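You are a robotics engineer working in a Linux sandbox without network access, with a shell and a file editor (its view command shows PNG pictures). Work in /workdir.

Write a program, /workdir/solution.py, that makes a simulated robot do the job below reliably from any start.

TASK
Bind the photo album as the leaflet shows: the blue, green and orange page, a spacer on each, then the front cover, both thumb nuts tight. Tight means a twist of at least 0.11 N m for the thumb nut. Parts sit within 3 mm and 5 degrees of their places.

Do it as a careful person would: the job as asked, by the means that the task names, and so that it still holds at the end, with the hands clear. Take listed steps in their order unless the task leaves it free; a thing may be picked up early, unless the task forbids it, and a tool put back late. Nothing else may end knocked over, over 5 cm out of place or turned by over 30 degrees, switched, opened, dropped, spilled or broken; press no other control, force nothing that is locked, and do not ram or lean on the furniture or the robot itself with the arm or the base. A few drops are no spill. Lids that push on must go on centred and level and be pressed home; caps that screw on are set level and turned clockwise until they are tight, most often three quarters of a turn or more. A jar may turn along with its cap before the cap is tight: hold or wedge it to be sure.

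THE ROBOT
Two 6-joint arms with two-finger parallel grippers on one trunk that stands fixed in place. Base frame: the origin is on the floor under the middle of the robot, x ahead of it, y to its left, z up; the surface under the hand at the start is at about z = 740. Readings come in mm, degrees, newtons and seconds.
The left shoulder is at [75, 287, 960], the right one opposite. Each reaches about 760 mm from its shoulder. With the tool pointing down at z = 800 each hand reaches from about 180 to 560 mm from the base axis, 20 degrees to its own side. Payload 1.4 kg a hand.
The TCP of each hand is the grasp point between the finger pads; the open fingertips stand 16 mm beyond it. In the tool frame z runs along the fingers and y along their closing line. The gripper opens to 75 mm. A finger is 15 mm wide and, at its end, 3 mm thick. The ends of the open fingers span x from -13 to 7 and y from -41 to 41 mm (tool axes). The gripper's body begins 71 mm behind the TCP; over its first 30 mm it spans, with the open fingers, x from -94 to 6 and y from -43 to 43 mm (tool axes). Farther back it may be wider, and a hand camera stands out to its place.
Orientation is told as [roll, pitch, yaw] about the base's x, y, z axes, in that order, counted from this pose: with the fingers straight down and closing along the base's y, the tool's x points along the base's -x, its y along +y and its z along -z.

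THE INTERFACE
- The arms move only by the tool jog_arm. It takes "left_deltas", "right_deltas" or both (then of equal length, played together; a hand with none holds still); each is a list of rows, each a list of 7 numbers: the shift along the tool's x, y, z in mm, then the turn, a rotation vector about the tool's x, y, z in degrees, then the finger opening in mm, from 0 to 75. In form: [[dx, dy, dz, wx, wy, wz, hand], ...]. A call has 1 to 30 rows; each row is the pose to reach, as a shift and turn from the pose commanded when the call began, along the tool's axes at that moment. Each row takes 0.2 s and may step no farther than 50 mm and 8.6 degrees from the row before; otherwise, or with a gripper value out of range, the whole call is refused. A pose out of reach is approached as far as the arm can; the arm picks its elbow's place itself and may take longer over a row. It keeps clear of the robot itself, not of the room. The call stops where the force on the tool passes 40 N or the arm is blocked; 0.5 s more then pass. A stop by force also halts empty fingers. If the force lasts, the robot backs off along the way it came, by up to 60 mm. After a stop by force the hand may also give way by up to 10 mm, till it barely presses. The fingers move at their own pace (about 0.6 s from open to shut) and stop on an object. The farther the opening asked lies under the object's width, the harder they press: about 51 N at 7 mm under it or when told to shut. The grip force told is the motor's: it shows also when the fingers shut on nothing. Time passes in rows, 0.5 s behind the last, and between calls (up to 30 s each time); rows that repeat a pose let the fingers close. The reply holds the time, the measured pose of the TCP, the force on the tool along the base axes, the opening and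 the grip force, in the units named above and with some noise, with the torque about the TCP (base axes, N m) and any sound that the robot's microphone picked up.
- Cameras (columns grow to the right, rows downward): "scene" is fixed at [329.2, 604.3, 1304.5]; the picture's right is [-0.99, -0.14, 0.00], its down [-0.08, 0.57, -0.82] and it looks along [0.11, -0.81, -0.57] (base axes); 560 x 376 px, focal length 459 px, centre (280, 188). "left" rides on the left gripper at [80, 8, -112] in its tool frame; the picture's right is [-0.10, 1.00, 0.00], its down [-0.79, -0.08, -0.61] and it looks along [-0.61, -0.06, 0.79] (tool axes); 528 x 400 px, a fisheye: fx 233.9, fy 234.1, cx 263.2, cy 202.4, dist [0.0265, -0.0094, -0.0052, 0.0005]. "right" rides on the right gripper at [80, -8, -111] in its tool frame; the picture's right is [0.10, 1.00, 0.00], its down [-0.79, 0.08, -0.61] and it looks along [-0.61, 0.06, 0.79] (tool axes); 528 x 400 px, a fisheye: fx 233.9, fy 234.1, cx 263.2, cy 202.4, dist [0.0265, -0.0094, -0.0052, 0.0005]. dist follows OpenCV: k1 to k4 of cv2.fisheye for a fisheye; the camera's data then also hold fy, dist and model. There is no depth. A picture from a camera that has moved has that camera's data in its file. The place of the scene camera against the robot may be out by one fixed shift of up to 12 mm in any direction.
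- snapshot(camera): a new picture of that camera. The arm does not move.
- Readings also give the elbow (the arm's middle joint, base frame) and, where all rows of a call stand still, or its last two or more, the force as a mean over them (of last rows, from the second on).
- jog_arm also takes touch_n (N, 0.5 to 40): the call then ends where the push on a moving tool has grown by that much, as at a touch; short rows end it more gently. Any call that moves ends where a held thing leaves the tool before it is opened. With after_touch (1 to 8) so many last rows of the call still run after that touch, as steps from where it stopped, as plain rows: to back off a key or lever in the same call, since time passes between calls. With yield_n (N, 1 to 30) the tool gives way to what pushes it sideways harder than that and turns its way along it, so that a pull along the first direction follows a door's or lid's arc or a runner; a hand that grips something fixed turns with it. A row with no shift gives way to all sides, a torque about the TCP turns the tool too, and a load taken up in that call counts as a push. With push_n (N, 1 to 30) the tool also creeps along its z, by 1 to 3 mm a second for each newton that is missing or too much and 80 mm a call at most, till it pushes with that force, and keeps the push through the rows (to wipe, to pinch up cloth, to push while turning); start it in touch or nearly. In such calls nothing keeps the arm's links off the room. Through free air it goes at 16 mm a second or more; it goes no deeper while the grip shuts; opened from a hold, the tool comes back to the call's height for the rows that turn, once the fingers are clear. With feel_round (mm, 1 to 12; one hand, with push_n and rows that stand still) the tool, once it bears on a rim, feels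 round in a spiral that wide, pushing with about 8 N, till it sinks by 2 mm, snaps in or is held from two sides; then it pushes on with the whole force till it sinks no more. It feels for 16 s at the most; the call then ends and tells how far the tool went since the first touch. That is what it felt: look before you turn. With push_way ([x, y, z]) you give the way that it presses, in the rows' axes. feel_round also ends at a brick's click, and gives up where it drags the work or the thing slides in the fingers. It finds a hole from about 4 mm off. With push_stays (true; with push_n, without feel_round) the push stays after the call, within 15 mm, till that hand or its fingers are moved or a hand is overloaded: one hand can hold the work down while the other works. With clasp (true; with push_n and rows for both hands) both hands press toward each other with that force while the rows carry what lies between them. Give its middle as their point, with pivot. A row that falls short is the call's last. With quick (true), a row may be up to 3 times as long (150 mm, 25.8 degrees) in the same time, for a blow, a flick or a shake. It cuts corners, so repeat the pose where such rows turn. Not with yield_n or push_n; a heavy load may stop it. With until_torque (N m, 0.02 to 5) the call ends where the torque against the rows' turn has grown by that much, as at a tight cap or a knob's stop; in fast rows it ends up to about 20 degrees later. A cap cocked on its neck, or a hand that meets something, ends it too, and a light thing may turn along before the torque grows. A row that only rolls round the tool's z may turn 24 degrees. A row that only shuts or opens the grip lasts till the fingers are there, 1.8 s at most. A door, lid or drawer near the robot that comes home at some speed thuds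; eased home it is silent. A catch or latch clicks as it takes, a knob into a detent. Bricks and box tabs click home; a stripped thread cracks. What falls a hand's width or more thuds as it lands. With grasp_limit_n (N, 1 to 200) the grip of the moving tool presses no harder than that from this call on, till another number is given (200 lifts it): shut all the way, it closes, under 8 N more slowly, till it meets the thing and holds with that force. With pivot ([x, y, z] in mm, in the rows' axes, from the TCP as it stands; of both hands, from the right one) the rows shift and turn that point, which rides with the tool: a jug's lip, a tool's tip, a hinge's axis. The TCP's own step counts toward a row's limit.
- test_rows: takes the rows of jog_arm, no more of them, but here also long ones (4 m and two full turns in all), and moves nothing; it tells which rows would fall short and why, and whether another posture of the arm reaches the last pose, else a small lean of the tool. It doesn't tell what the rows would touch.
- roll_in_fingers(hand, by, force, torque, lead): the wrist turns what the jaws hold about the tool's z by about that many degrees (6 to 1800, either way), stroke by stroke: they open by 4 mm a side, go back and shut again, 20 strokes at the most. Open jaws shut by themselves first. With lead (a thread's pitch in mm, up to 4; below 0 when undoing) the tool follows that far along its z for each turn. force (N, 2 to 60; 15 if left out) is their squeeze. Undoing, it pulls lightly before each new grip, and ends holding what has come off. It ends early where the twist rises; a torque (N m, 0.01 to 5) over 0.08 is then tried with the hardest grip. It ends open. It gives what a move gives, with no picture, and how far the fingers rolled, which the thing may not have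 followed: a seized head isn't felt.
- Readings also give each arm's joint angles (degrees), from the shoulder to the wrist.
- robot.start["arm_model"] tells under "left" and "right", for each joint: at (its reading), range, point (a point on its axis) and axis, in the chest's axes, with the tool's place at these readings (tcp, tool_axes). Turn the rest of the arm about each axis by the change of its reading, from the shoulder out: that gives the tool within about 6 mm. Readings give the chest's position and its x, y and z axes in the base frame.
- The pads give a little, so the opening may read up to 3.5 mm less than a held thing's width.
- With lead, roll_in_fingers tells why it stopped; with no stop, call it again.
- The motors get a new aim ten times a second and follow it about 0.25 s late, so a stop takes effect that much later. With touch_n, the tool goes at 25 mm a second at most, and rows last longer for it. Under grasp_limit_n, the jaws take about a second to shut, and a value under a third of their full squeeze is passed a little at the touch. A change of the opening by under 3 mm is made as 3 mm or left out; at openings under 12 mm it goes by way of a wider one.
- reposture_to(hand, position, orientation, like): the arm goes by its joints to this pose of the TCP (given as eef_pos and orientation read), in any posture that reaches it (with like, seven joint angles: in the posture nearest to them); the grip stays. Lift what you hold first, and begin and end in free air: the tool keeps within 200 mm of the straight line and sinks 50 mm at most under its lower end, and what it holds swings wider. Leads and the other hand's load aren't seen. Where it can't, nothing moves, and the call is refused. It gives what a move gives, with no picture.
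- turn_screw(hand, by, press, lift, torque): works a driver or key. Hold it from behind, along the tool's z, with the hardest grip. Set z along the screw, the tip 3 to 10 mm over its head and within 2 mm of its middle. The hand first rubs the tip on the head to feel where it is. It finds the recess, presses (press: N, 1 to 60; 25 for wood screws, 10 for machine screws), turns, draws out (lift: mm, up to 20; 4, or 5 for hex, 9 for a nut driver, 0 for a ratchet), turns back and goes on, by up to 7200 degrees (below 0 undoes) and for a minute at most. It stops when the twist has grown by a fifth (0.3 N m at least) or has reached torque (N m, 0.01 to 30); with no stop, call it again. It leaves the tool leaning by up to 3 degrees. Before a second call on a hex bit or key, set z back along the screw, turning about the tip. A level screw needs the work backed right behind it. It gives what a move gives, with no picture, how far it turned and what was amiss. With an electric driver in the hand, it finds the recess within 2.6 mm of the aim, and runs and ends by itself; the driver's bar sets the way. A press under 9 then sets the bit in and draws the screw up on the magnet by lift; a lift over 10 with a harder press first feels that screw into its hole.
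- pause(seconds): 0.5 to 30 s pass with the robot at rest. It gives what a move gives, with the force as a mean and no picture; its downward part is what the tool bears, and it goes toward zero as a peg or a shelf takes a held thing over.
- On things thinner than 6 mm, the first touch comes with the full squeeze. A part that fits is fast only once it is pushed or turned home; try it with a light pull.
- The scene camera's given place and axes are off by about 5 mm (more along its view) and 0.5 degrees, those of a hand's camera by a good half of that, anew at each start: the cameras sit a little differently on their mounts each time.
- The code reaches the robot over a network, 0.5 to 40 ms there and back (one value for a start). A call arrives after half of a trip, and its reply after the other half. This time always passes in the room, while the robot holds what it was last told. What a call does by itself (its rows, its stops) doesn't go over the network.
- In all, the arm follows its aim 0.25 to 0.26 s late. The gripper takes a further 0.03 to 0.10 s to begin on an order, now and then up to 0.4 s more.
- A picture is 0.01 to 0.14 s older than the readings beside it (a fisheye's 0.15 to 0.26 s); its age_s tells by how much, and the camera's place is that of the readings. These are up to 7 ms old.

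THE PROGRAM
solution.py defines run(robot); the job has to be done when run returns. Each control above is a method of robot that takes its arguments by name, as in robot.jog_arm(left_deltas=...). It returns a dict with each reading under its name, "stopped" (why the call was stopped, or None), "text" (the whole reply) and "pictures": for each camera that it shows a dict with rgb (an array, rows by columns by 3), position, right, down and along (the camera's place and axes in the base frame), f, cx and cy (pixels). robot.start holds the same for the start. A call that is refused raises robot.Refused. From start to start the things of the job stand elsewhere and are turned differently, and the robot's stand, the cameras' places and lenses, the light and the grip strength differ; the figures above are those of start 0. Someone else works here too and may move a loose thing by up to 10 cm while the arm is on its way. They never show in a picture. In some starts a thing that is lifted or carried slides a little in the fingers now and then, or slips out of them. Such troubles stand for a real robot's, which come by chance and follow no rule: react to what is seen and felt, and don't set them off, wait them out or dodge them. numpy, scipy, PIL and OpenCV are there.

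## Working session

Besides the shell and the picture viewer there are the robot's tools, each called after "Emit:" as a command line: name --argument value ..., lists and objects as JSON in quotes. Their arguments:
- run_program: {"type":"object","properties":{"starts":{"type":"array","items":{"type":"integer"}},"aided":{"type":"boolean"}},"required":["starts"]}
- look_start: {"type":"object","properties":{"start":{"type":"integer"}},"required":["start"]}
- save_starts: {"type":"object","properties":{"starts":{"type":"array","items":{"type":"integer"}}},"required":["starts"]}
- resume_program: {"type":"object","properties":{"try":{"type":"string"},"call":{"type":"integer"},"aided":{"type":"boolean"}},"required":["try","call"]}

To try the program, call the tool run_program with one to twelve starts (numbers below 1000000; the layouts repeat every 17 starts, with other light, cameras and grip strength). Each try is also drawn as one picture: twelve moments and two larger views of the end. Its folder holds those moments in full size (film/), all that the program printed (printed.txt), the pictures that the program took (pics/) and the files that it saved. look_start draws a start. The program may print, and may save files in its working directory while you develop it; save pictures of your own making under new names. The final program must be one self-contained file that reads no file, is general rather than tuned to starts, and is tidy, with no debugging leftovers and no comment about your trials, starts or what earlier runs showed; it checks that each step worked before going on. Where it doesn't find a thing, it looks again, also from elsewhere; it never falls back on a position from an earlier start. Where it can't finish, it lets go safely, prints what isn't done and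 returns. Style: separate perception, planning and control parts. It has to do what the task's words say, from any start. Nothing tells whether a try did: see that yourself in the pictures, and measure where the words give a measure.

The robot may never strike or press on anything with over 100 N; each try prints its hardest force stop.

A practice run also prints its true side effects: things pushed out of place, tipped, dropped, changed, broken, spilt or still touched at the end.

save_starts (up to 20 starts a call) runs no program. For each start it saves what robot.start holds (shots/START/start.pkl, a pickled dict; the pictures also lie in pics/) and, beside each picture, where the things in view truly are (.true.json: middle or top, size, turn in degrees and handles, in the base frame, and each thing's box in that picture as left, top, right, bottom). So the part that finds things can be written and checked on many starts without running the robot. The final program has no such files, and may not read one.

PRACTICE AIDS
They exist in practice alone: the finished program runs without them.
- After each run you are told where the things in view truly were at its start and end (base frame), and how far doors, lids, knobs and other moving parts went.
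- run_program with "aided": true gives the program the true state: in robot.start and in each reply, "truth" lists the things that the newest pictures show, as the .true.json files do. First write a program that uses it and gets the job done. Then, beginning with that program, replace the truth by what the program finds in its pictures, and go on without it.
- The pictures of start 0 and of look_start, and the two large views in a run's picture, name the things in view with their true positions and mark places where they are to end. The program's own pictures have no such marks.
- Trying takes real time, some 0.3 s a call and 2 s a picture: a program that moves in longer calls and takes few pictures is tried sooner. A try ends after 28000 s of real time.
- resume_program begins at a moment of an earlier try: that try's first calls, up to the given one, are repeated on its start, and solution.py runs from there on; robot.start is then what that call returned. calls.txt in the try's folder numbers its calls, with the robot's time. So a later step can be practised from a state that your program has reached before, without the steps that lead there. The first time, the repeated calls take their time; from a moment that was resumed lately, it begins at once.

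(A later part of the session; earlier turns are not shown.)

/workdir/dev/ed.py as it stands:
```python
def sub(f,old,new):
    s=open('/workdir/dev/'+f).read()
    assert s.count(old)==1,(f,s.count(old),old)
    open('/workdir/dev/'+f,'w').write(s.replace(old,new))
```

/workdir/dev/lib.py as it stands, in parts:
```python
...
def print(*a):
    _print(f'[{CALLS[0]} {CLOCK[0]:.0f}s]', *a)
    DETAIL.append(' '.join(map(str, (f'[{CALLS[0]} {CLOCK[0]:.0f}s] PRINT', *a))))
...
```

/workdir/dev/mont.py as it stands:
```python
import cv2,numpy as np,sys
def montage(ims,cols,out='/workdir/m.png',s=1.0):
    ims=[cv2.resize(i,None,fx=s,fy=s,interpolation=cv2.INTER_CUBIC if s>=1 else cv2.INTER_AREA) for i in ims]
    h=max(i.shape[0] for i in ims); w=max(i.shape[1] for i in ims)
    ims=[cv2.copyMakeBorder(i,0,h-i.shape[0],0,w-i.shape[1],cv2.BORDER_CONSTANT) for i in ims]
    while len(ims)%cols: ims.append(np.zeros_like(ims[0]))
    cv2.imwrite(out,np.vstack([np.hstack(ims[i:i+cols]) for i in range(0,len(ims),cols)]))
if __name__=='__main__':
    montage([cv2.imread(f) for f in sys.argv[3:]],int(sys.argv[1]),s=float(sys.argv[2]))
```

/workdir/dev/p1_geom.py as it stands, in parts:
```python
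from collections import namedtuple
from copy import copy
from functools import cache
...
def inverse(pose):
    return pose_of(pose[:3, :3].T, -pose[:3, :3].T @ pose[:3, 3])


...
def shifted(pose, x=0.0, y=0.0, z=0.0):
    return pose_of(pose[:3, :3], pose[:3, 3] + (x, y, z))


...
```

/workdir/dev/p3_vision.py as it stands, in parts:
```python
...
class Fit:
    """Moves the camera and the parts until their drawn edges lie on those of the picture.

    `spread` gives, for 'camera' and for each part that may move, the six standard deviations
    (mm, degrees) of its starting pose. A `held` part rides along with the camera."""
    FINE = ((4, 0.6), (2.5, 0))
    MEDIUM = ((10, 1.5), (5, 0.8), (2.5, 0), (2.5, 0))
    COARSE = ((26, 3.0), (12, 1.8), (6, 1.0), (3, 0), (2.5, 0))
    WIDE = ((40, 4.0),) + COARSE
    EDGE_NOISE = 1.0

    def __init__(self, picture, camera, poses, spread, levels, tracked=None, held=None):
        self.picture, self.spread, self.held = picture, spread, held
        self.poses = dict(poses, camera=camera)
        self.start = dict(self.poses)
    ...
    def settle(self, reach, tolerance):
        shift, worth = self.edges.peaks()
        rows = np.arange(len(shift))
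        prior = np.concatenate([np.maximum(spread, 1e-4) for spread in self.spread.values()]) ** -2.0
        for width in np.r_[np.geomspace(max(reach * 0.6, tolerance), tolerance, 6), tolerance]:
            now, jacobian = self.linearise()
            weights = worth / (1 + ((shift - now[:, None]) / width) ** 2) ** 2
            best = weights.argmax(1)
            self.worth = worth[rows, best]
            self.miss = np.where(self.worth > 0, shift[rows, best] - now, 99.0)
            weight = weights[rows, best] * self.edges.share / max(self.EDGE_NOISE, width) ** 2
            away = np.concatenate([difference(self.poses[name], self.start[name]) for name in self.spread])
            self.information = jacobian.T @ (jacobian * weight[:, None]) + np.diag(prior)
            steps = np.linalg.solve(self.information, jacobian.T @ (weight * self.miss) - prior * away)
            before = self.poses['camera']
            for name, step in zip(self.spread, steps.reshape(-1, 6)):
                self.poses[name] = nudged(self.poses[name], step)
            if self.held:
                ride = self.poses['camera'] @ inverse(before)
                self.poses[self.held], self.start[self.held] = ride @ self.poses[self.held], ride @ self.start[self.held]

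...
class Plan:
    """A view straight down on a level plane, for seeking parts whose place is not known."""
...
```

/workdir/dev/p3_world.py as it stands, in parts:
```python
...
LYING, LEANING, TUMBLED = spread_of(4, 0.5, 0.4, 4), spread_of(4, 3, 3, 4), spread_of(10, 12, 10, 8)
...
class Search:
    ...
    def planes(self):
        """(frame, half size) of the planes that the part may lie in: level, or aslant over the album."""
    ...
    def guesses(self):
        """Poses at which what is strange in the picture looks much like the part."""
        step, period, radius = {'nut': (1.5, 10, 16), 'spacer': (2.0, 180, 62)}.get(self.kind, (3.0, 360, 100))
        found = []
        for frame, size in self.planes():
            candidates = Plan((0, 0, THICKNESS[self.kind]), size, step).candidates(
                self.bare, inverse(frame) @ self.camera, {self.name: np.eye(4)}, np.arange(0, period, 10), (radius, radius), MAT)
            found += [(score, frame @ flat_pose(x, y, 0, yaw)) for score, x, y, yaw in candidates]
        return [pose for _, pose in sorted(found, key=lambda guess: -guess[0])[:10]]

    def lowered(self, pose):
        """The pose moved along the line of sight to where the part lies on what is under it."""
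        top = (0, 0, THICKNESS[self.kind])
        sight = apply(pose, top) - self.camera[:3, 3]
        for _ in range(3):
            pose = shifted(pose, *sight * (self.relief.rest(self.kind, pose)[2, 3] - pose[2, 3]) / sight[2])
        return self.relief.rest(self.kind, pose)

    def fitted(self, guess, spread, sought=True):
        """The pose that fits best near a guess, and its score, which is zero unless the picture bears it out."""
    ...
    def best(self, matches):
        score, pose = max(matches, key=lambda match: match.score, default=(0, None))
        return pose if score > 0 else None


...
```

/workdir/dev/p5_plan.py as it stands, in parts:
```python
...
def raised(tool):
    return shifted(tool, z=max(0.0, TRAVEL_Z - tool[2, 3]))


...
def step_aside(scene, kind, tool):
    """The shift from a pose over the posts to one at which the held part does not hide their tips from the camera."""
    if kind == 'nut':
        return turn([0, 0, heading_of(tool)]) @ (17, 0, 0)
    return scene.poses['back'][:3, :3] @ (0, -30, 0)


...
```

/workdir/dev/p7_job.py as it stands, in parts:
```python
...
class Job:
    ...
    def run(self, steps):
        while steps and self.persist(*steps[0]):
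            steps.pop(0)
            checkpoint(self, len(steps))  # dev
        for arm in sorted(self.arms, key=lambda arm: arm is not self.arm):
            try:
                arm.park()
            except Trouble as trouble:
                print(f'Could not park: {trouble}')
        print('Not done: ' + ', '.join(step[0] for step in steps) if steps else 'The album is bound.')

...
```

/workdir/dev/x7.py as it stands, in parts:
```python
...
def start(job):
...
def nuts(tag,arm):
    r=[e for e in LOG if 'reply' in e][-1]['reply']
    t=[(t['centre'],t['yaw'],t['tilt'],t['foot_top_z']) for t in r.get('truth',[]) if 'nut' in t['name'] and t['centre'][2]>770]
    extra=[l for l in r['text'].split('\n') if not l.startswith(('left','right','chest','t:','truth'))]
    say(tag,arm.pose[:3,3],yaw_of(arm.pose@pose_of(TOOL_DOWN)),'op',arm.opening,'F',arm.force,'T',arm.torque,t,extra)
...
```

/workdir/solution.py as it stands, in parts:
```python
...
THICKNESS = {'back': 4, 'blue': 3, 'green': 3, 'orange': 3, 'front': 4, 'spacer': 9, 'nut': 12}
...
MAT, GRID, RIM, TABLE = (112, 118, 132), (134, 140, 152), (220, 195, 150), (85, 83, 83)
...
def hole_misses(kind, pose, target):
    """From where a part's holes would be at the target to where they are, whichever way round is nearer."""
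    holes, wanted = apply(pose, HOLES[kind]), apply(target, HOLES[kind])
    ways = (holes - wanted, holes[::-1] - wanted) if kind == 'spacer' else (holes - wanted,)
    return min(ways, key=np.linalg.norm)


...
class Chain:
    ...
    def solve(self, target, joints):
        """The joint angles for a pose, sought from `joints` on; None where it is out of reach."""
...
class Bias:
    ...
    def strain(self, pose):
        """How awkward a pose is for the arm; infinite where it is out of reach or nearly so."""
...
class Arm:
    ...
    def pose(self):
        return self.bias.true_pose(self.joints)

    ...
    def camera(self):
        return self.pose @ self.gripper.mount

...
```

```bash
cd /workdir/dev && cat main.py trace.py x9.py sumr.sh; grep -n "doubt\|Fit.FINE" *.py | head -20
```

```text
_run = run
def run(robot):
    try:
        _run(robot)
    except Exception:
        say(traceback.format_exc()); raise
    finally:
        dump()
import pickle, time, traceback
LOG = []
CALLS = [0]
CLOCK = [0.0]
TRUTH = [[]]
def trace(tag, arm, reply, **more):
    if tag in ('jog', 'snapshot'):
        CALLS[0] += 1
    entry = dict(tag=tag, call=CALLS[0], **more)
    if arm is not None:
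        entry.update(side=arm.side, joints=arm.joints, aim=arm.aim, pose=arm.pose, opening=arm.opening, mount=arm.gripper.mount)
    if reply is not None:
        entry['reply'] = {k: v for k, v in reply.items() if k not in ('pictures',)}
        CLOCK[0] = reply.get('t', 0); TRUTH[0] = reply.get('truth', [])
        if reply.get('stopped'): say('STOP', reply['stopped'], arm.pose[:3, 3])
        for line in reply.get('text', '').split('\n'):
            if 'sound' in line.lower() or 'heard' in line.lower(): say('SOUND', line)
    LOG.append(entry)
def truth_of(word):
    return [(t['centre'], t['yaw'], t['tilt']) for t in TRUTH[0] if word in t['name'] and t['centre'][2] > 770]
_print = print
DETAIL = []
def print(*a):
    _print(f'[{CALLS[0]} {CLOCK[0]:.0f}s]', *a)
    DETAIL.append(' '.join(map(str, (f'[{CALLS[0]} {CLOCK[0]:.0f}s] PRINT', *a))))
def say(*a):
    with np.printoptions(precision=2, suppress=True, linewidth=300):
        DETAIL.append(' '.join(map(str, [f'[{CALLS[0]} {CLOCK[0]:.0f}s]', *[round(float(x), 2) if isinstance(x, (float, np.floating)) else x for x in a]])))
    with open('detail.txt', 'a') as f:
        f.write('\n'.join(DETAIL) + '\n'); DETAIL.clear()
def report_look(scene, arm, fit, spreads, needed, unseen, count, support):
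    shown = list(spreads)
    stats = {n: np.r_[fit.support(n), fit.resemblance(n)] for n in spreads}
    words = ['  look', arm.side[0], 'cam', difference(fit.camera, fit.start['camera']).round(1), 'room', count, support]
    for n in shown: words += ['|', n, difference(fit.poses[n], fit.start[n]).round(1), stats[n], 'UNSEEN' if n in unseen else '']
    say(*words)
    trace('look', arm, None, poses=dict(fit.poses), before=dict(fit.start), camera=fit.camera, held=scene.held, stats=stats, needed=needed, room=(count, support))
CANDS = []
def note_candidate(name, fit, spread, score, strange):
    pose = fit.poses[name]; stats = np.r_[fit.support(name), fit.resemblance(name), strange]
    CANDS.append((name, pose, stats, spread is THREADED, fit.start[name]))
    if score > 1.15 and not QUIET[0]: say('  candidate', name, pose[:3, 3], yaw_of(pose), tilt_of(pose), stats)
QUIET = [False]
def dump():
    say('end')
    pickle.dump(LOG, open('log.pkl', 'wb'))
def checkpoint(job, left):
    state = dict(calls=CALLS[0], left=left, scene=vars(job.scene), active=job.arms.index(job.arm), turned=job.turned,
                 arms=[{**{k: v for k, v in vars(a).items() if k != 'robot'}, 'chain': vars(a.chain), 'bias': {k: v for k, v in vars(a.bias).items() if k != 'chain'}, 'gripper': vars(a.gripper)} for a in job.arms])
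    pickle.dump(state, open(f'state{CALLS[0]}.pkl', 'wb'))
    say('checkpoint')
def restore(robot, path):
    state = pickle.load(open(path, 'rb'))
    job = Job.__new__(Job); job.robot = robot; job.scene = Scene(); vars(job.scene).update(state['scene']); job.arms = []
    for s in state['arms']:
        a = Arm.__new__(Arm); a.robot = robot
        a.chain = Chain.__new__(Chain); vars(a.chain).update(s.pop('chain'))
        a.bias = Bias(a.chain); vars(a.bias).update(s.pop('bias'))
        a.gripper = Gripper(None); vars(a.gripper).update(s.pop('gripper'))
        vars(a).update(s); job.arms.append(a)
    job.arm = job.arms[state['active']]; job.turned = state['turned']; job.tried = {name: [] for name in ALBUM}; job.searches = dict.fromkeys(KIT, 0)
    CALLS[0] = state['calls']
    return job, job.steps()[-state['left']:]
import random
def _go(robot):
    job=Job(robot)
    rng=random.Random(int(robot.start['pictures']['left']['rgb'].astype(float).sum()))
    todo={name:rng.random() for name in rng.sample(list(ALBUM),3)}; early={n:rng.random()<0.5 for n in todo}
    say('drops planned',todo)
    plain=Arm.send
    def send(arm,aims,*a,**k):
        scene=job.scene; name=scene.held
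        if name in todo and len(aims)>=3 and not a and not k:
            z=[arm.bias.true_pose(j)[2,3] for j in aims]
            if max(z)>TRAVEL_Z-6 and len(aims)>(6 if early[name] else 12):
                n=int((todo.pop(name)*0.6+0.4 if early[name] else todo.pop(name))*(len(aims)-3)); n=min(n,27)
                command=inverse(arm.chain.forward(arm.aim))
                steps=[command@arm.chain.forward(x) for x in aims[:n+2]]
                rows=[[*map(float,np.r_[s[:3,3],rotvec_of(s)]),0.0 if i<n else HANDLES[kind_of(name)].width+4] for i,s in enumerate(steps)]
                reply=robot.jog_arm(**{arm.side+'_deltas':rows}); arm.note(reply); arm.aim=aims[n+1]; trace('jog',arm,reply,rows=len(rows))
                scene.follow(arm); say('DROPPED',name,scene.poses[name][:3,3]); LOG.append(dict(tag='drop',call=CALLS[0],name=name,pose=scene.poses[name]))
                plain(arm,[arm.aim]*2); plain(arm,[arm.aim]*2)
                raise Trouble('dropped on purpose')
        return plain(arm,aims,*a,**k)
    Arm.send=send
    job.run(job.steps())
def run(robot):
    try:
        _go(robot)
    except Exception:
        say(traceback.format_exc()); raise
    finally:
        dump()
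#!/bin/bash
# sumr.sh RUN : the program's messages per start
for d in /workdir/runs/$1_*; do echo "## $(basename $d) caught=$(grep -c CAUGHT $d/detail.txt) wig=$(grep -c 'after wiggle' $d/detail.txt) slid=$(grep -c SLID $d/detail.txt)"; grep 'PRINT\|Traceback\|Error' $d/detail.txt | sed 's/ [0-9]*s\] PRINT/]/; s/Trying to //; s/dropped on purpose/DROP/' | cut -c1-${2:-110} | tr '\n' ';'; echo; done
ana.py:19:def refit(L,P,call,levels=Fit.FINE,which=-1):
bench.py:15:    return np.r_[d[:3],f.support(*[n for n in f.poses if n!=name])[1],f.support(name),f.doubt('camera')[:3]],f
lib.py:589:    def doubt(self, name):
p3_vision.py:284:    def doubt(self, name):
t23.py:11:print(difference(f.camera,e['camera']),f.doubt('camera'),f.doubt('front'))
t27.py:21:            print(run[-3:],e['call'],name.ljust(8),'tips',tips.ravel(),'true',tt.ravel(),'holes',holes.ravel(),np.array(f.support('back')),f.doubt('back')[[0,1,5]])
t28.py:23:        f=refit2(L,P,i,{'camera':CAMERA_NEAR,name:GRIPPED,'back':spread_of(0.8,yaw=0.8)},Fit.FINE+((2.5,0),))
t30.py:8:    print(difference(f.camera,e['camera']),f.doubt('camera'),hole_misses('front',f.poses['front'],f.poses['back']@flat_pose(0,0,52)))
t4.py:8:    f=Fit(pic,d['cam'],poses,{'camera':np.r_[15,15,15,4,4,4.]},Fit.FINE)
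t49.py:16:        f=Fit(pic,e['camera'],e['poses'],{'camera':CAMERA_NEAR},Fit.FINE,held=e['held'])
```

```bash
cd /workdir && for n in 570 579 832 861 867 1209 1264; do sed -n ${n}p solution.py; done
```

```text
                self.poses[self.held], self.start[self.held] = ride @ self.poses[self.held], ride @ self.start[self.held]
        """How well (-1 to 1) the hues of the picture agree with those drawn on a part, and in their pattern round it."""
                self.bare, inverse(frame) @ self.camera, {self.name: np.eye(4)}, np.arange(0, period, 10), (radius, radius), MAT)
        return self.best(match for match in matches if np.abs(hole_misses(self.kind, match.pose, goal)[:, :2]).max() < 2)
            rough = max((self.fitted(start, TUMBLED) for start in (self.lowered(guess), guess)), key=lambda match: match.score)
        if (kind != 'nut' or can_turn) and arm.bias.strain(raised(shifted(tool, *step_aside(scene, kind, tool)))) < np.inf:
    """How a hand turns a nut: strokes from the `first` heading to the `last`, with the fingertips clear of the cover."""
```

```bash
cd /workdir/dev && python - <<'E'
from ed import sub
sub('p3_vision.py', """                self.poses[self.held], self.start[self.held] = ride @ self.poses[self.held], ride @ self.start[self.held]
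""", """                for poses in (self.poses, self.start):
                    poses[self.held] = ride @ poses[self.held]
""")
sub('p3_vision.py', '"""How well (-1 to 1) the hues of the picture agree with those drawn on a part, and in their pattern round it."""',
    '"""How well (-1 to 1) the hues seen agree with those drawn on a part, and in their pattern round it."""')
sub('p3_vision.py', """    FINE = ((4, 0.6), (2.5, 0))
""", "")
sub('p3_vision.py', '''
    def doubt(self, name):
        """The standard deviations that remain of a free pose."""
        return np.sqrt(np.diag(np.linalg.inv(self.information))).reshape(-1, 6)[list(self.spread).index(name)]
''', "")
sub('p3_vision.py', """            self.information = jacobian.T @ (jacobian * weight[:, None]) + np.diag(prior)
            steps = np.linalg.solve(self.information, jacobian.T @ (weight * self.miss) - prior * away)
""", """            information = jacobian.T @ (jacobian * weight[:, None]) + np.diag(prior)
            steps = np.linalg.solve(information, jacobian.T @ (weight * self.miss) - prior * away)
""")
sub('p3_vision.py', """    (mm, degrees) of its starting pose. A `held` part rides along with the camera.\"\"\"
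""", """    (mm, degrees) of its starting pose. A `held` part rides along with the camera. The fit goes through
    `levels`, each of which is how far (pixels) edges are sought and how much the picture is blurred.\"\"\"
""")
sub('p3_world.py', """        found = []
        for frame, size in self.planes():
            candidates = Plan((0, 0, THICKNESS[self.kind]), size, step).candidates(
                self.bare, inverse(frame) @ self.camera, {self.name: np.eye(4)}, np.arange(0, period, 10), (radius, radius), MAT)
""", """        part, yaws, found = {self.name: np.eye(4)}, np.arange(0, period, 10), []
        for frame, size in self.planes():
            plan = Plan((0, 0, THICKNESS[self.kind]), size, step)
            candidates = plan.candidates(self.bare, inverse(frame) @ self.camera, part, yaws, (radius, radius), MAT)
""")
sub('p3_world.py', """        return self.best(match for match in matches if np.abs(hole_misses(self.kind, match.pose, goal)[:, :2]).max() < 2)
""", """        return self.best(match for match in matches
                         if np.abs(hole_misses(self.kind, match.pose, goal)[:, :2]).max() < 2)
""")
sub('p3_world.py', """            rough = max((self.fitted(start, TUMBLED) for start in (self.lowered(guess), guess)), key=lambda match: match.score)
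""", """            rough = max((self.fitted(start, TUMBLED) for start in (self.lowered(guess), guess)),
                        key=lambda match: match.score)
""")
sub('p5_plan.py', """        if (kind != 'nut' or can_turn) and arm.bias.strain(raised(shifted(tool, *step_aside(scene, kind, tool)))) < np.inf:
""", """        aside = raised(shifted(tool, *step_aside(scene, kind, tool)))
        if (kind != 'nut' or can_turn) and arm.bias.strain(aside) < np.inf:
""")
sub('p5_plan.py', '"""How a hand turns a nut: strokes from the `first` heading to the `last`, with the fingertips clear of the cover."""',
    '"""How a hand turns a nut: in strokes from the `first` heading to the `last`, fingertips clear of the cover."""')
sub('p7_job.py', """            except Trouble as trouble:
                print(f'Trying to {what}: {trouble}')
""", """            except (Trouble, np.linalg.LinAlgError, cv2.error) as trouble:
                print(f'Trying to {what}: {trouble}')
""")
sub('p1_geom.py', """from collections import namedtuple
""", '''"""Binds the photo album: three pages with a spacer on each, the front cover, and two thumb nuts.

Perception draws a model of the kit and fits it to the edges in the hand cameras' pictures. That tells where
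the parts are, how a part sits in the fingers, and where the hand truly is. Planning picks the arm and the grasp
for each part. Control takes the parts in their order, threads them on the posts by sight, and turns the nuts
tight. Each step is checked, and tried anew if it has not worked."""
from collections import namedtuple
''')
E
python build.py final && cd /workdir && awk 'length>120{print FILENAME":"NR": "length}' solution.py; wc -l solution.py; python -c "
import importlib.util,sys
s=importlib.util.spec_from_file_location('s','/workdir/solution.py'); m=importlib.util.module_from_spec(s); s.loader.exec_module(m); print('ok')"; cd dev; mkdir -p old/v23 && cp p[0-9]_*.py old/v23/ && cp ../solution.py old/v23/final.py
```

```text
1824 solution.py
ok
```

Emit:
run_program --starts '[400,401,402,403,404,405,406,407,408,409,410,411]' --aided false

```text
start 400: the program ran to its end; ended at 945 s after 434 calls; force stops 0; side effects: none; picture: runs/023_start400/film.png
truly, at the start (base frame, mm): album page middle [562.0, 80.0, 762.0], turned -90.0 degrees; album spacer middle [414.0, -55.0, 753.0], turned -90.0 degrees; album page middle [562.0, 285.0, 762.0], turned -90.0 degrees; album spacer middle [414.0, -105.0, 753.0], turned -90.0 degrees; album page middle [412.0, 285.0, 762.0], turned -90.0 degrees; album spacer middle [414.0, -155.0, 753.0], turned -90.0 degrees; front cover middle [562.0, -110.0, 763.0], turned -90.0 degrees; thumb nut middle [387.0, -205.0, 755.0], turned 149.0 degrees; thumb nut middle [439.0, -215.0, 755.0], turned -90.0 degrees; back cover middle [414.0, 80.0, 775.0], turned -90.0 degrees; photo album project board middle [484.0, 70.0, 748.0], turned -90.0 degrees; yellow rainbow t-shirt middle [594.0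, -449.0, 773.0], its own corners (two of the hem, then the upper outer ends) [[528.0, -452.0, 741.0], [584.0, -454.0, 741.0], [622.0, -548.0, 741.0], [536.0, -371.0, 746.0]], the middle of its top edge [677.0, -455.0, 742.0], 20% lying open
truly, at the end (base frame, mm): album page middle [414.0, 80.0, 759.0], turned -91.0 degrees; album spacer middle [415.0, 143.0, 760.0], turned -91.0 degrees; album page middle [415.0, 79.0, 771.0], turned -91.0 degrees; album spacer middle [415.0, 143.0, 772.0], turned -91.0 degrees; album page middle [414.0, 79.0, 783.0], turned -91.0 degrees; album spacer middle [416.0, 143.0, 784.0], turned -90.0 degrees; front cover middle [415.0, 79.0, 796.0], turned -91.0 degrees; thumb nut middle [382.0, 144.0, 799.0], turned 106.0 degrees; thumb nut middle [448.0, 143.0, 799.0], turned -129.0 degrees; yellow rainbow t-shirt middle [594.0, -449.0, 773.0], its own corners (two of the hem, then the upper outer ends) [[528.0, -452.0, 741.0], [584.0, -454.0, 741.0], [622.0, -548.0, 741.0], [536.0, -371.0, 746.0]], the middle of its top edge [677.0, -455.0, 742.0], 20% lying open; back cover middle [414.0, 80.0, 775.0], turned -91.0 degrees
The album is bound.

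start 401: the program ran to its end; ended at 846 s after 371 calls; force stops 0; side effects: none; picture: runs/023_start401/film.png
truly, at the start (base frame, mm): album page middle [562.0, -70.0, 762.0], turned -90.0 degrees; album spacer middle [414.0, -205.0, 753.0], turned -90.0 degrees; album page middle [562.0, 135.0, 762.0], turned -90.0 degrees; album spacer middle [414.0, -255.0, 753.0], turned -90.0 degrees; album page middle [412.0, 135.0, 762.0], turned -90.0 degrees; album spacer middle [414.0, -305.0, 753.0], turned -90.0 degrees; front cover middle [562.0, -260.0, 763.0], turned -90.0 degrees; thumb nut middle [379.0, -365.0, 755.0], turned -90.0 degrees; thumb nut middle [439.0, -365.0, 755.0], turned -90.0 degrees; back cover middle [414.0, -70.0, 775.0], turned -90.0 degrees; photo album project board middle [484.0, -80.0, 748.0], turned -90.0 degrees; yellow rainbow t-shirt middle [594.0, -599.0, 773.0], its own corners (two of the hem, then the upper outer ends) [[528.0, -602.0, 741.0], [584.0, -604.0, 741.0], [622.0, -698.0, 741.0], [536.0, -521.0, 746.0]], the middle of its top edge [677.0, -605.0, 742.0], 20% lying open
truly, at the end (base frame, mm): album page middle [414.0, -70.0, 759.0], turned -91.0 degrees; album spacer middle [415.0, -6.0, 760.0], turned -91.0 degrees; album page middle [413.0, -70.0, 771.0], turned -91.0 degrees; album spacer middle [415.0, -6.0, 772.0], turned -91.0 degrees; album page middle [414.0, -70.0, 783.0], turned -91.0 degrees; album spacer middle [415.0, -6.0, 784.0], turned -91.0 degrees; front cover middle [414.0, -70.0, 796.0], turned -91.0 degrees; thumb nut middle [382.0, -6.0, 799.0], turned -48.0 degrees; thumb nut middle [448.0, -6.0, 799.0], turned -91.0 degrees; back cover middle [414.0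, -70.0, 775.0], turned -91.0 degrees; yellow rainbow t-shirt middle [594.0, -599.0, 773.0], its own corners (two of the hem, then the upper outer ends) [[528.0, -602.0, 741.0], [584.0, -604.0, 741.0], [622.0, -698.0, 741.0], [536.0, -521.0, 746.0]], the middle of its top edge [677.0, -605.0, 742.0], 20% lying open; photo album project board middle [484.0, -80.0, 748.0], turned -90.0 degrees
Trying to put on nut1: nut1 is not where it should be
The album is bound.

start 402: the program ran to its end; ended at 838 s after 392 calls; force stops 0; side effects: none; picture: runs/023_start402/film.png
truly, at the start (base frame, mm): album page middle [512.0, -20.0, 762.0], turned -90.0 degrees; album spacer middle [364.0, -155.0, 753.0], turned -90.0 degrees; album page middle [512.0, 185.0, 762.0], turned -90.0 degrees; album spacer middle [364.0, -205.0, 753.0], turned -90.0 degrees; album page middle [362.0, 185.0, 762.0], turned -90.0 degrees; album spacer middle [364.0, -255.0, 753.0], turned -90.0 degrees; front cover middle [512.0, -210.0, 763.0], turned -90.0 degrees; thumb nut middle [314.0, -332.0, 755.0], turned -165.0 degrees; thumb nut middle [403.0, -328.0, 755.0], turned -172.0 degrees; back cover middle [364.0, -20.0, 775.0], turned -90.0 degrees; photo album project board middle [434.0, -30.0, 748.0], turned -90.0 degrees
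truly, at the end (base frame, mm): album page middle [365.0, -21.0, 759.0], turned -90.0 degrees; album spacer middle [366.0, 44.0, 760.0], turned -90.0 degrees; album page middle [365.0, -21.0, 771.0], turned -90.0 degrees; album spacer middle [366.0, 43.0, 772.0], turned -90.0 degrees; album page middle [365.0, -20.0, 783.0], turned -91.0 degrees; front cover middle [365.0, -21.0, 796.0], turned -90.0 degrees; thumb nut middle [332.0, 44.0, 799.0], turned -177.0 degrees; thumb nut middle [398.0, 43.0, 799.0], turned 178.0 degrees; yellow rainbow t-shirt middle [544.0, -549.0, 773.0], its own corners (two of the hem, then the upper outer ends) [[478.0, -552.0, 741.0], [534.0, -554.0, 741.0], [572.0, -648.0, 741.0], [486.0, -471.0, 746.0]], the middle of its top edge [627.0, -555.0, 742.0], 20% lying open; back cover middle [364.0, -20.0, 775.0], turned -91.0 degrees; photo album project board middle [434.0, -30.0, 748.0], turned -90.0 degrees
Trying to put on spacer3: spacer3 is not where it should be
The album is bound.

start 403: the program ran to its end; ended at 895 s after 391 calls; force stops 0; side effects: none; picture: runs/023_start403/film.png
truly, at the start (base frame, mm): album page middle [562.0, -20.0, 762.0], turned -90.0 degrees; album spacer middle [414.0, -155.0, 753.0], turned -90.0 degrees; album page middle [562.0, 185.0, 762.0], turned -90.0 degrees; album spacer middle [414.0, -205.0, 753.0], turned -90.0 degrees; album page middle [412.0, 185.0, 762.0], turned -90.0 degrees; album spacer middle [414.0, -255.0, 753.0], turned -90.0 degrees; front cover middle [562.0, -210.0, 763.0], turned -90.0 degrees; thumb nut middle [379.0, -315.0, 755.0], turned -90.0 degrees; thumb nut middle [439.0, -315.0, 755.0], turned -90.0 degrees; back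 cover middle [414.0, -20.0, 775.0], turned -90.0 degrees; photo album project board middle [484.0, -30.0, 748.0], turned -90.0 degrees
truly, at the end (base frame, mm): album page middle [416.0, -20.0, 759.0], turned -90.0 degrees; album spacer middle [415.0, 44.0, 760.0], turned -90.0 degrees; album page middle [415.0, -21.0, 771.0], turned -90.0 degrees; album spacer middle [416.0, 43.0, 772.0], turned -90.0 degrees; album page middle [415.0, -21.0, 783.0], turned -90.0 degrees; album spacer middle [415.0, 43.0, 784.0], turned -90.0 degrees; front cover middle [415.0, -20.0, 796.0], turned -90.0 degrees; thumb nut middle [382.0, 44.0, 799.0], turned -107.0 degrees; thumb nut middle [448.0, 43.0, 799.0], turned -71.0 degrees; yellow rainbow t-shirt middle [594.0, -549.0, 773.0], its own corners (two of the hem, then the upper outer ends) [[528.0, -552.0, 741.0], [584.0, -554.0, 741.0], [622.0, -648.0, 741.0], [536.0, -471.0, 746.0]], the middle of its top edge [677.0, -555.0, 742.0], 20% lying open
Trying to put on nut2: the right arm stopped in row 20 (right hand): the held thing left the tool; the commanded pose is now the measured one
The album is bound.

start 404: the program ran to its end; ended at 841 s after 399 calls; force stops 0; side effects: none; picture: runs/023_start404/film.png
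truly, at the start (base frame, mm): album page middle [462.0, 80.0, 762.0], turned -90.0 degrees; album spacer middle [314.0, -55.0, 753.0], turned -90.0 degrees; album page middle [462.0, 285.0, 762.0], turned -90.0 degrees; album spacer middle [314.0, -105.0, 753.0], turned -90.0 degrees; album page middle [312.0, 285.0, 762.0], turned -90.0 degrees; album spacer middle [314.0, -155.0, 753.0], turned -90.0 degrees; front cover middle [462.0, -110.0, 763.0], turned -90.0 degrees; thumb nut middle [302.0, -211.0, 755.0], turned 33.0 degrees; thumb nut middle [339.0, -215.0, 755.0], turned -90.0 degrees; back cover middle [314.0, 80.0, 775.0], turned -90.0 degrees; photo album project board middle [384.0, 70.0, 748.0], turned -90.0 degrees; photo album leaflet middle [663.0, 108.0, 873.0], turned -86.0 degrees
truly, at the end (base frame, mm): album page middle [315.0, 80.0, 759.0], turned -90.0 degrees; album spacer middle [315.0, 143.0, 760.0], turned -91.0 degrees; album page middle [314.0, 79.0, 771.0], turned -91.0 degrees; album spacer middle [315.0, 143.0, 772.0], turned -91.0 degrees; album page middle [315.0, 79.0, 783.0], turned -91.0 degrees; album spacer middle [315.0, 143.0, 784.0], turned -91.0 degrees; front cover middle [314.0, 79.0, 796.0], turned -91.0 degrees; thumb nut middle [282.0, 144.0, 799.0], turned 73.0 degrees; thumb nut middle [348.0, 143.0, 799.0], turned -126.0 degrees; yellow rainbow t-shirt middle [494.0, -449.0, 773.0], its own corners (two of the hem, then the upper outer ends) [[428.0, -452.0, 741.0], [484.0, -454.0, 741.0], [522.0, -547.0, 741.0], [437.0, -371.0, 746.0]], the middle of its top edge [577.0, -455.0, 742.0], 20% lying open; back cover middle [314.0, 80.0, 775.0], turned -91.0 degrees; photo album project board middle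 [384.0, 70.0, 748.0], turned -90.0 degrees
The album is bound.

start 405: the program ran to its end; ended at 1115 s after 517 calls; force stops 0; side effects: none; picture: runs/023_start405/film.png
truly, at the start (base frame, mm): album page middle [462.0, 30.0, 762.0], turned -90.0 degrees; album spacer middle [314.0, -105.0, 753.0], turned -90.0 degrees; album page middle [462.0, 235.0, 762.0], turned -90.0 degrees; album spacer middle [314.0, -155.0, 753.0], turned -90.0 degrees; album page middle [312.0, 235.0, 762.0], turned -90.0 degrees; album spacer middle [314.0, -205.0, 753.0], turned -90.0 degrees; front cover middle [473.0, -173.0, 763.0], turned 65.0 degrees; thumb nut middle [279.0, -265.0, 755.0], turned -90.0 degrees; thumb nut middle [339.0, -265.0, 755.0], turned -90.0 degrees; back cover middle [314.0, 30.0, 775.0], turned -90.0 degrees; photo album project board middle [384.0, 20.0, 748.0], turned -90.0 degrees; photo album leaflet middle [671.0, 47.0, 873.0], turned -90.0 degrees
truly, at the end (base frame, mm): album page middle [314.0, 34.0, 762.0], turned -90.0 degrees; album spacer middle [314.0, 98.0, 764.0], turned -90.0 degrees; album page middle [314.0, 34.0, 774.0], turned -90.0 degrees; album spacer middle [314.0, 98.0, 776.0], turned -90.0 degrees; album page middle [314.0, 35.0, 786.0], turned -90.0 degrees; album spacer middle [314.0, 98.0, 788.0], turned -90.0 degrees; front cover middle [314.0, 34.0, 799.0], turned -90.0 degrees; thumb nut middle [284.0, 146.0, 755.0], turned 52.0 degrees; thumb nut middle [339.0, -265.0, 755.0], turned -90.0 degrees; yellow rainbow t-shirt middle [494.0, -499.0, 773.0], its own corners (two of the hem, then the upper outer ends) [[428.0, -502.0, 741.0], [484.0, -504.0, 741.0], [522.0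, -597.0, 741.0], [436.0, -421.0, 746.0]], the middle of its top edge [577.0, -505.0, 742.0], 20% lying open; back cover middle [314.0, 34.0, 779.0], turned -90.0 degrees; photo album project board middle [384.0, 20.0, 748.0], turned -90.0 degrees
Trying to put on nut1: nut1 does not go on
Trying to put on nut1: the left hand has come down on something
Trying to put on nut1: the left hand has come down on something
Trying to put on nut1: the left hand has come down on something
Trying to put on nut1: the left arm stopped in row 7 (left hand): the held thing left the tool; the commanded pose is now the measured one
Trying to put on nut1: nut1 does not go on
Trying to put on nut1: the left hand has come down on something
Trying to put on nut1: the left hand has come down on something
Trying to put on nut1: the left hand has come down on something
Trying to put on nut1: nut1 does not go on
Not done: put on nut1, tighten nut1, put on nut2, tighten nut2, try nut1 once more

start 406: the program ran to its end; ended at 878 s after 403 calls; force stops 0; side effects: none; picture: runs/023_start406/film.png
truly, at the start (base frame, mm): album page middle [512.0, 80.0, 762.0], turned -90.0 degrees; album spacer middle [364.0, -55.0, 753.0], turned -90.0 degrees; album page middle [512.0, 285.0, 762.0], turned -90.0 degrees; album spacer middle [364.0, -105.0, 753.0], turned -90.0 degrees; album page middle [362.0, 285.0, 762.0], turned -90.0 degrees; album spacer middle [364.0, -155.0, 753.0], turned -90.0 degrees; front cover middle [512.0, -110.0, 763.0], turned -90.0 degrees; thumb nut middle [319.0, -220.0, 755.0], turned -90.0 degrees; thumb nut middle [389.0, -215.0, 755.0], turned -90.0 degrees; back cover middle [364.0, 80.0, 775.0], turned -90.0 degrees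; photo album project board middle [434.0, 70.0, 748.0], turned -90.0 degrees
truly, at the end (base frame, mm): album page middle [365.0, 80.0, 759.0], turned -91.0 degrees; album spacer middle [365.0, 144.0, 760.0], turned -91.0 degrees; album page middle [365.0, 81.0, 771.0], turned -91.0 degrees; album spacer middle [365.0, 144.0, 772.0], turned -91.0 degrees; album page middle [365.0, 80.0, 783.0], turned -91.0 degrees; front cover middle [364.0, 80.0, 796.0], turned -91.0 degrees; thumb nut middle [332.0, 145.0, 799.0], turned -146.0 degrees; thumb nut middle [398.0, 144.0, 799.0], turned -128.0 degrees; yellow rainbow t-shirt middle [544.0, -449.0, 773.0], its own corners (two of the hem, then the upper outer ends) [[478.0, -452.0, 741.0], [534.0, -454.0, 741.0], [572.0, -547.0, 741.0], [487.0, -371.0, 746.0]], the middle of its top edge [627.0, -455.0, 742.0], 20% lying open; back cover middle [364.0, 80.0, 775.0], turned -91.0 degrees; photo album project board middle [434.0, 70.0, 748.0], turned -90.0 degrees
Trying to put on spacer2: spacer2 is not where it should be
The album is bound.

start 407: the program ran to its end; ended at 801 s after 376 calls; force stops 0; side effects: none; picture: runs/023_start407/film.png
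truly, at the start (base frame, mm): album page middle [462.0, 30.0, 762.0], turned -90.0 degrees; album spacer middle [314.0, -105.0, 753.0], turned -90.0 degrees; album page middle [462.0, 235.0, 762.0], turned -90.0 degrees; album spacer middle [314.0, -155.0, 753.0], turned -90.0 degrees; album page middle [312.0, 235.0, 762.0], turned -90.0 degrees; album spacer middle [314.0, -205.0, 753.0], turned -90.0 degrees; front cover middle [462.0, -160.0, 763.0], turned -90.0 degrees; thumb nut middle [296.0, -275.0, 755.0], turned -67.0 degrees; thumb nut middle [339.0, -265.0, 755.0], turned -90.0 degrees; back cover middle [314.0, 30.0, 775.0], turned -90.0 degrees; photo album project board middle [384.0, 20.0, 748.0], turned -90.0 degrees; photo album leaflet middle [655.0, 68.0, 873.0], turned -89.0 degrees
truly, at the end (base frame, mm): album page middle [315.0, 29.0, 759.0], turned -90.0 degrees; album spacer middle [316.0, 93.0, 760.0], turned -90.0 degrees; album page middle [314.0, 29.0, 771.0], turned -91.0 degrees; album spacer middle [315.0, 93.0, 772.0], turned -90.0 degrees; album page middle [314.0, 29.0, 783.0], turned -91.0 degrees; album spacer middle [315.0, 93.0, 784.0], turned -91.0 degrees; front cover middle [314.0, 29.0, 796.0], turned -91.0 degrees; thumb nut middle [282.0, 94.0, 799.0], turned -52.0 degrees; thumb nut middle [348.0, 93.0, 799.0], turned -134.0 degrees; yellow rainbow t-shirt middle [494.0, -499.0, 773.0], its own corners (two of the hem, then the upper outer ends) [[428.0, -502.0, 741.0], [484.0, -504.0, 741.0], [522.0, -597.0, 741.0], [436.0, -421.0, 746.0]], the middle of its top edge [577.0, -505.0, 742.0], 20% lying open; back cover middle [314.0, 30.0, 775.0], turned -91.0 degrees
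Trying to put on nut2: nut2 is not where it should be
The album is bound.

start 408: the program ran to its end; ended at 875 s after 387 calls; force stops 0; side effects: none; picture: runs/023_start408/film.png
truly, at the start (base frame, mm): album page middle [562.0, -70.0, 762.0], turned -90.0 degrees; album spacer middle [414.0, -205.0, 753.0], turned -90.0 degrees; album page middle [562.0, 135.0, 762.0], turned -90.0 degrees; album spacer middle [414.0, -255.0, 753.0], turned -90.0 degrees; album page middle [412.0, 135.0, 762.0], turned -90.0 degrees; album spacer middle [414.0, -305.0, 753.0], turned -90.0 degrees; front cover middle [562.0, -260.0, 763.0], turned -90.0 degrees; thumb nut middle [379.0, -365.0, 755.0], turned -90.0 degrees; thumb nut middle [439.0, -365.0, 755.0], turned -90.0 degrees; back cover middle [414.0, -70.0, 775.0], turned -90.0 degrees; photo album project board middle [484.0, -80.0, 748.0], turned -90.0 degrees; yellow rainbow t-shirt middle [594.0, -599.0, 773.0], its own corners (two of the hem, then the upper outer ends) [[528.0, -602.0, 741.0], [584.0, -604.0, 741.0], [622.0, -698.0, 741.0], [536.0, -521.0, 746.0]], the middle of its top edge [677.0, -605.0, 742.0], 20% lying open
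truly, at the end (base frame, mm): album page middle [414.0, -70.0, 759.0], turned -91.0 degrees; album spacer middle [416.0, -6.0, 760.0], turned -91.0 degrees; album page middle [415.0, -70.0, 771.0], turned -91.0 degrees; album spacer middle [416.0, -6.0, 772.0], turned -90.0 degrees; album page middle [415.0, -70.0, 783.0], turned -91.0 degrees; album spacer middle [416.0, -6.0, 784.0], turned -91.0 degrees; front cover middle [415.0, -70.0, 796.0], turned -90.0 degrees; thumb nut middle [382.0, -6.0, 799.0], turned -114.0 degrees; thumb nut middle [448.0, -6.0, 799.0], turned -102.0 degrees; back cover middle [414.0, -70.0, 775.0], turned -91.0 degrees; yellow rainbow t-shirt middle [594.0, -599.0, 773.0], its own corners (two of the hem, then the upper outer ends) [[528.0, -602.0, 741.0], [584.0, -604.0, 741.0], [622.0, -698.0, 741.0], [536.0, -521.0, 746.0]], the middle of its top edge [677.0, -605.0, 742.0], 20% lying open; photo album project board middle [484.0, -80.0, 748.0], turned -90.0 degrees
The album is bound.

start 409: the program ran to its end; ended at 737 s after 348 calls; force stops 0; side effects: none; picture: runs/023_start409/film.png
truly, at the start (base frame, mm): album page middle [512.0, 30.0, 762.0], turned -90.0 degrees; album spacer middle [364.0, -105.0, 753.0], turned -90.0 degrees; album page middle [512.0, 235.0, 762.0], turned -90.0 degrees; album spacer middle [364.0, -155.0, 753.0], turned -90.0 degrees; album page middle [362.0, 235.0, 762.0], turned -90.0 degrees; album spacer middle [364.0, -205.0, 753.0], turned -90.0 degrees; front cover middle [512.0, -160.0, 763.0], turned -90.0 degrees; thumb nut middle [329.0, -265.0, 755.0], turned -90.0 degrees; thumb nut middle [389.0, -265.0, 755.0], turned -90.0 degrees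; back cover middle [364.0, 30.0, 775.0], turned -90.0 degrees; photo album project board middle [434.0, 20.0, 748.0], turned -90.0 degrees
truly, at the end (base frame, mm): album page middle [365.0, 29.0, 759.0], turned -91.0 degrees; album spacer middle [366.0, 94.0, 760.0], turned -91.0 degrees; album page middle [364.0, 30.0, 771.0], turned -91.0 degrees; album spacer middle [365.0, 94.0, 772.0], turned -91.0 degrees; album page middle [365.0, 29.0, 783.0], turned -91.0 degrees; front cover middle [364.0, 30.0, 796.0], turned -91.0 degrees; thumb nut middle [332.0, 94.0, 799.0], turned -71.0 degrees; thumb nut middle [398.0, 93.0, 799.0], turned -64.0 degrees; yellow rainbow t-shirt middle [544.0, -499.0, 773.0], its own corners (two of the hem, then the upper outer ends) [[478.0, -502.0, 741.0], [534.0, -504.0, 741.0], [572.0, -598.0, 741.0], [486.0, -421.0, 746.0]], the middle of its top edge [627.0, -505.0, 742.0], 20% lying open; back cover middle [364.0, 30.0, 775.0], turned -91.0 degrees
The album is bound.

start 410: the program ran to its end; ended at 821 s after 378 calls; force stops 0; side effects: none; picture: runs/023_start410/film.png
truly, at the start (base frame, mm): album page middle [462.0, -20.0, 762.0], turned -90.0 degrees; album spacer middle [314.0, -155.0, 753.0], turned -90.0 degrees; album page middle [462.0, 185.0, 762.0], turned -90.0 degrees; album spacer middle [314.0, -205.0, 753.0], turned -90.0 degrees; album page middle [312.0, 185.0, 762.0], turned -90.0 degrees; album spacer middle [314.0, -255.0, 753.0], turned -90.0 degrees; front cover middle [462.0, -210.0, 763.0], turned -90.0 degrees; thumb nut middle [279.0, -315.0, 755.0], turned -90.0 degrees; thumb nut middle [339.0, -315.0, 755.0], turned -90.0 degrees; back cover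 middle [314.0, -20.0, 775.0], turned -90.0 degrees; photo album project board middle [384.0, -30.0, 748.0], turned -90.0 degrees
truly, at the end (base frame, mm): album page middle [314.0, -20.0, 759.0], turned -91.0 degrees; album spacer middle [316.0, 43.0, 760.0], turned -91.0 degrees; album page middle [314.0, -21.0, 771.0], turned -91.0 degrees; album spacer middle [316.0, 43.0, 772.0], turned -91.0 degrees; album page middle [314.0, -21.0, 783.0], turned -91.0 degrees; front cover middle [315.0, -21.0, 796.0], turned -91.0 degrees; thumb nut middle [282.0, 44.0, 799.0], turned -108.0 degrees; thumb nut middle [348.0, 43.0, 799.0], turned -105.0 degrees; yellow rainbow t-shirt middle [494.0, -549.0, 773.0], its own corners (two of the hem, then the upper outer ends) [[428.0, -552.0, 741.0], [484.0, -554.0, 741.0], [522.0, -647.0, 741.0], [436.0, -471.0, 746.0]], the middle of its top edge [577.0, -555.0, 742.0], 20% lying open; back cover middle [314.0, -20.0, 775.0], turned -91.0 degrees; photo album project board middle [384.0, -30.0, 748.0], turned -90.0 degrees
Trying to put on green: green is not where it should be
The album is bound.

start 411: the program ran to its end; ended at 891 s after 419 calls; force stops 0; side effects: none; picture: runs/023_start411/film.png
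truly, at the start (base frame, mm): album page middle [562.0, 80.0, 762.0], turned -90.0 degrees; album spacer middle [414.0, -55.0, 753.0], turned -90.0 degrees; album page middle [562.0, 285.0, 762.0], turned -90.0 degrees; album spacer middle [414.0, -105.0, 753.0], turned -90.0 degrees; album page middle [412.0, 285.0, 762.0], turned -90.0 degrees; album spacer middle [414.0, -155.0, 753.0], turned -90.0 degrees; front cover middle [562.0, -110.0, 763.0], turned -90.0 degrees; thumb nut middle [379.0, -215.0, 755.0], turned -90.0 degrees; thumb nut middle [454.0, -198.0, 755.0], turned 169.0 degrees; back cover middle [414.0, 80.0, 775.0], turned -90.0 degrees; yellow rainbow t-shirt middle [594.0, -449.0, 773.0], its own corners (two of the hem, then the upper outer ends) [[528.0, -452.0, 741.0], [584.0, -454.0, 741.0], [622.0, -547.0, 741.0], [537.0, -371.0, 746.0]], the middle of its top edge [677.0, -455.0, 742.0], 20% lying open; photo album project board middle [484.0, 70.0, 748.0], turned -90.0 degrees
truly, at the end (base frame, mm): album page middle [415.0, 80.0, 759.0], turned -91.0 degrees; album spacer middle [415.0, 144.0, 760.0], turned -91.0 degrees; album page middle [414.0, 80.0, 771.0], turned -91.0 degrees; album spacer middle [415.0, 144.0, 772.0], turned -91.0 degrees; album page middle [414.0, 80.0, 783.0], turned -91.0 degrees; album spacer middle [415.0, 144.0, 784.0], turned -91.0 degrees; front cover middle [414.0, 80.0, 796.0], turned -90.0 degrees; thumb nut middle [382.0, 145.0, 799.0], turned -145.0 degrees; thumb nut middle [448.0, 144.0, 799.0], turned 124.0 degrees; yellow rainbow t-shirt middle [594.0, -449.0, 773.0], its own corners (two of the hem, then the upper outer ends) [[528.0, -452.0, 741.0], [584.0, -454.0, 741.0], [622.0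, -547.0, 741.0], [537.0, -371.0, 746.0]], the middle of its top edge [677.0, -455.0, 742.0], 20% lying open; back cover middle [414.0, 80.0, 775.0], turned -91.0 degrees; photo album project board middle [484.0, 70.0, 748.0], turned -90.0 degrees
The album is bound.
```

View /workdir/runs/023_start405/film.png

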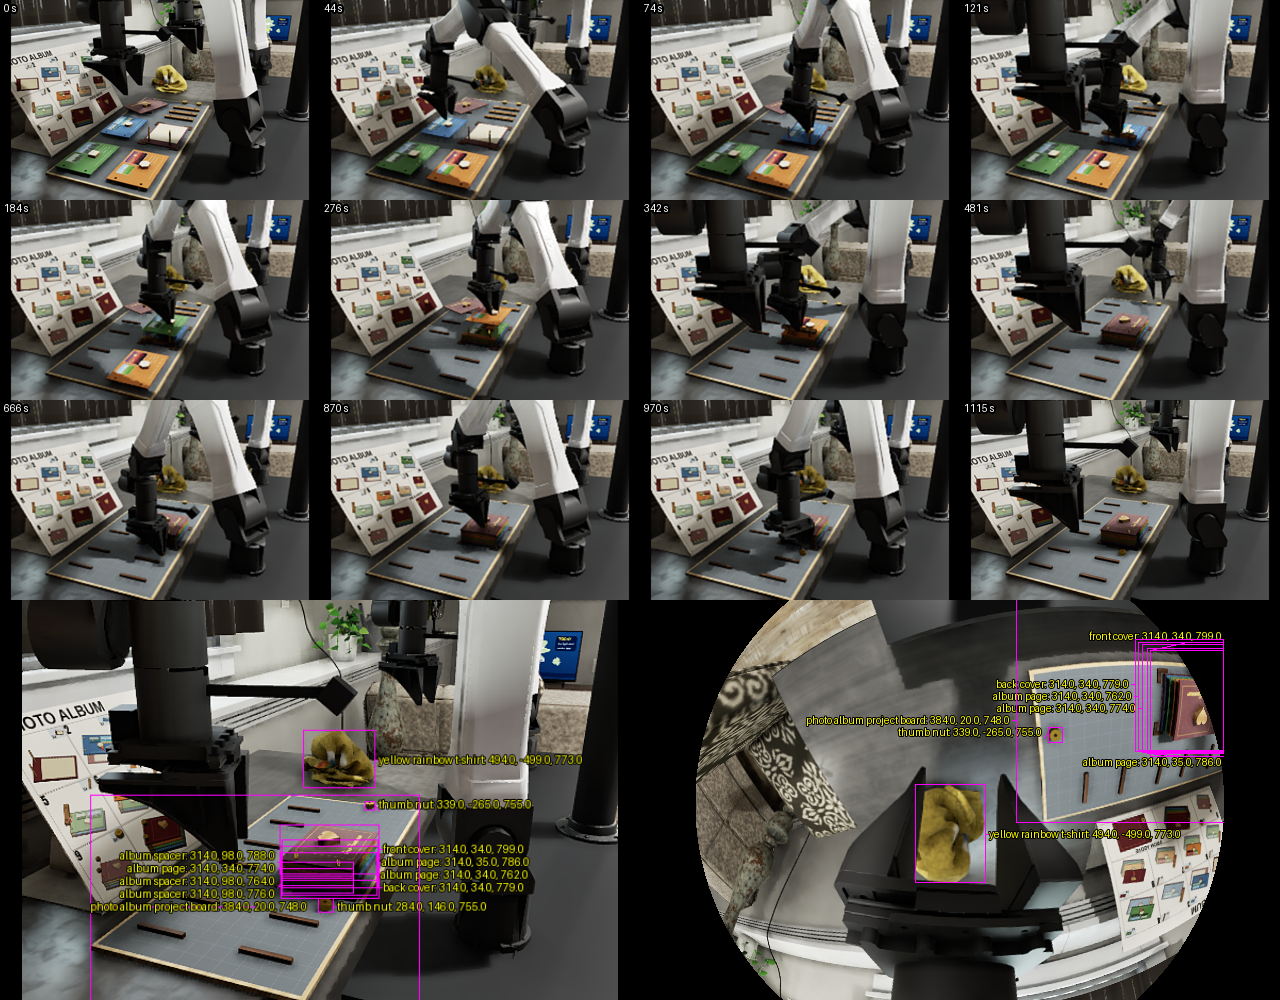

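```bash
cd /workdir/runs/023_start405 && ls | head; ls pics | wc -l; head -c 1500 calls.txt; echo; cat /workdir/dev/see.py
```

```text
calls.txt
film
film.png
pics
printed.txt
solution.py
404
1 6.5 s jog_arm
2 9.0 s jog_arm
3 9.1 s snapshot
4 11.5 s jog_arm
5 12.5 s jog_arm
6 12.5 s snapshot
7 13.7 s jog_arm
8 13.7 s snapshot
9 14.9 s jog_arm
10 14.9 s snapshot
11 15.1 s snapshot
12 19.5 s jog_arm
13 24.1 s jog_arm
14 24.1 s snapshot
15 26.4 s jog_arm
16 27.4 s jog_arm
17 27.4 s snapshot
18 28.6 s jog_arm
19 28.6 s snapshot
20 29.8 s jog_arm
21 29.8 s snapshot
22 30.0 s snapshot
23 37.8 s jog_arm
24 44.4 s jog_arm
25 45.7 s jog_arm
26 45.8 s snapshot
27 50.0 s jog_arm
28 50.0 s snapshot
29 51.5 s jog_arm
30 51.6 s snapshot
31 54.5 s jog_arm
32 60.1 s jog_arm
33 60.1 s snapshot
34 64.2 s jog_arm
35 64.2 s snapshot
36 67.1 s jog_arm
37 67.2 s snapshot
38 69.7 s jog_arm
39 71.9 s jog_arm
40 74.0 s jog_arm
41 75.6 s jog_arm
42 75.6 s snapshot
43 77.2 s jog_arm
44 80.1 s jog_arm
45 80.2 s snapshot
46 84.6 s jog_arm
47 91.0 s jog_arm
48 91.0 s snapshot
49 94.9 s jog_arm
50 94.9 s snapshot
51 96.5 s jog_arm
52 96.5 s snapshot
53 99.6 s jog_arm
54 105.2 s jog_arm
55 105.2 s snapshot
56 109.9 s jog_arm
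57 109.9 s snapshot
58 114.2 s jog_arm
59 114.2 s snapshot
60 116.8 s jog_arm
61 116.9 s snapshot
62 119.3 s jog_arm
63 121.3 s jog_arm
64 123.1 s jog_arm
65 124.8 s jog_arm
66 124.8 s snapshot
67 126.3 s jog_arm
68 128.8 s jog_arm
69 128.9 s snapshot
70 134.5 s jog_arm
71 137.4 s jog_arm
72 137.5 s snapshot
73 154.3 s jog_arm
74 154.3 s snapshot
75 158.3 s jog_arm
76 158.3 s snapshot
77 159.8 s jog_arm
78 159.8 s snapshot
79 162.8 s jog_arm
80 168.8 s jog_arm
81 168.8 s sna
# see.py RUN cols scale call call ...   (pictures by my call numbers)
import sys,glob,pickle,json,cv2,numpy as np
sys.path.insert(0,'/workdir/dev')
from mont import montage
def pics(run):
    run=glob.glob(f'/workdir/runs/{run}*')[0] if not run.startswith('/') else run
    L=pickle.load(open(run+'/log.pkl','rb'))
    files=[f for f in sorted(glob.glob(run+'/pics/*.png'),key=lambda f:int(f.split('/')[-1].split('_')[0]))]
    calls=[e['call'] for e in L if e['tag']=='snapshot']
    return L,dict(zip(calls,files[len(files)-len(calls):]))
def data(f):
    d=json.load(open(f[:-4]+'.json')); d['rgb']=cv2.imread(f)[...,::-1]; return d
if __name__=='__main__':
    L,P=pics(sys.argv[1]); ims=[]
    for c in sys.argv[4:]:
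        im=cv2.imread(P[int(c)])[20:330,50:480].copy(); cv2.putText(im,c,(5,15),0,0.5,(0,255,255),1); ims.append(im)
    montage(ims,int(sys.argv[2]),s=float(sys.argv[3]))
```

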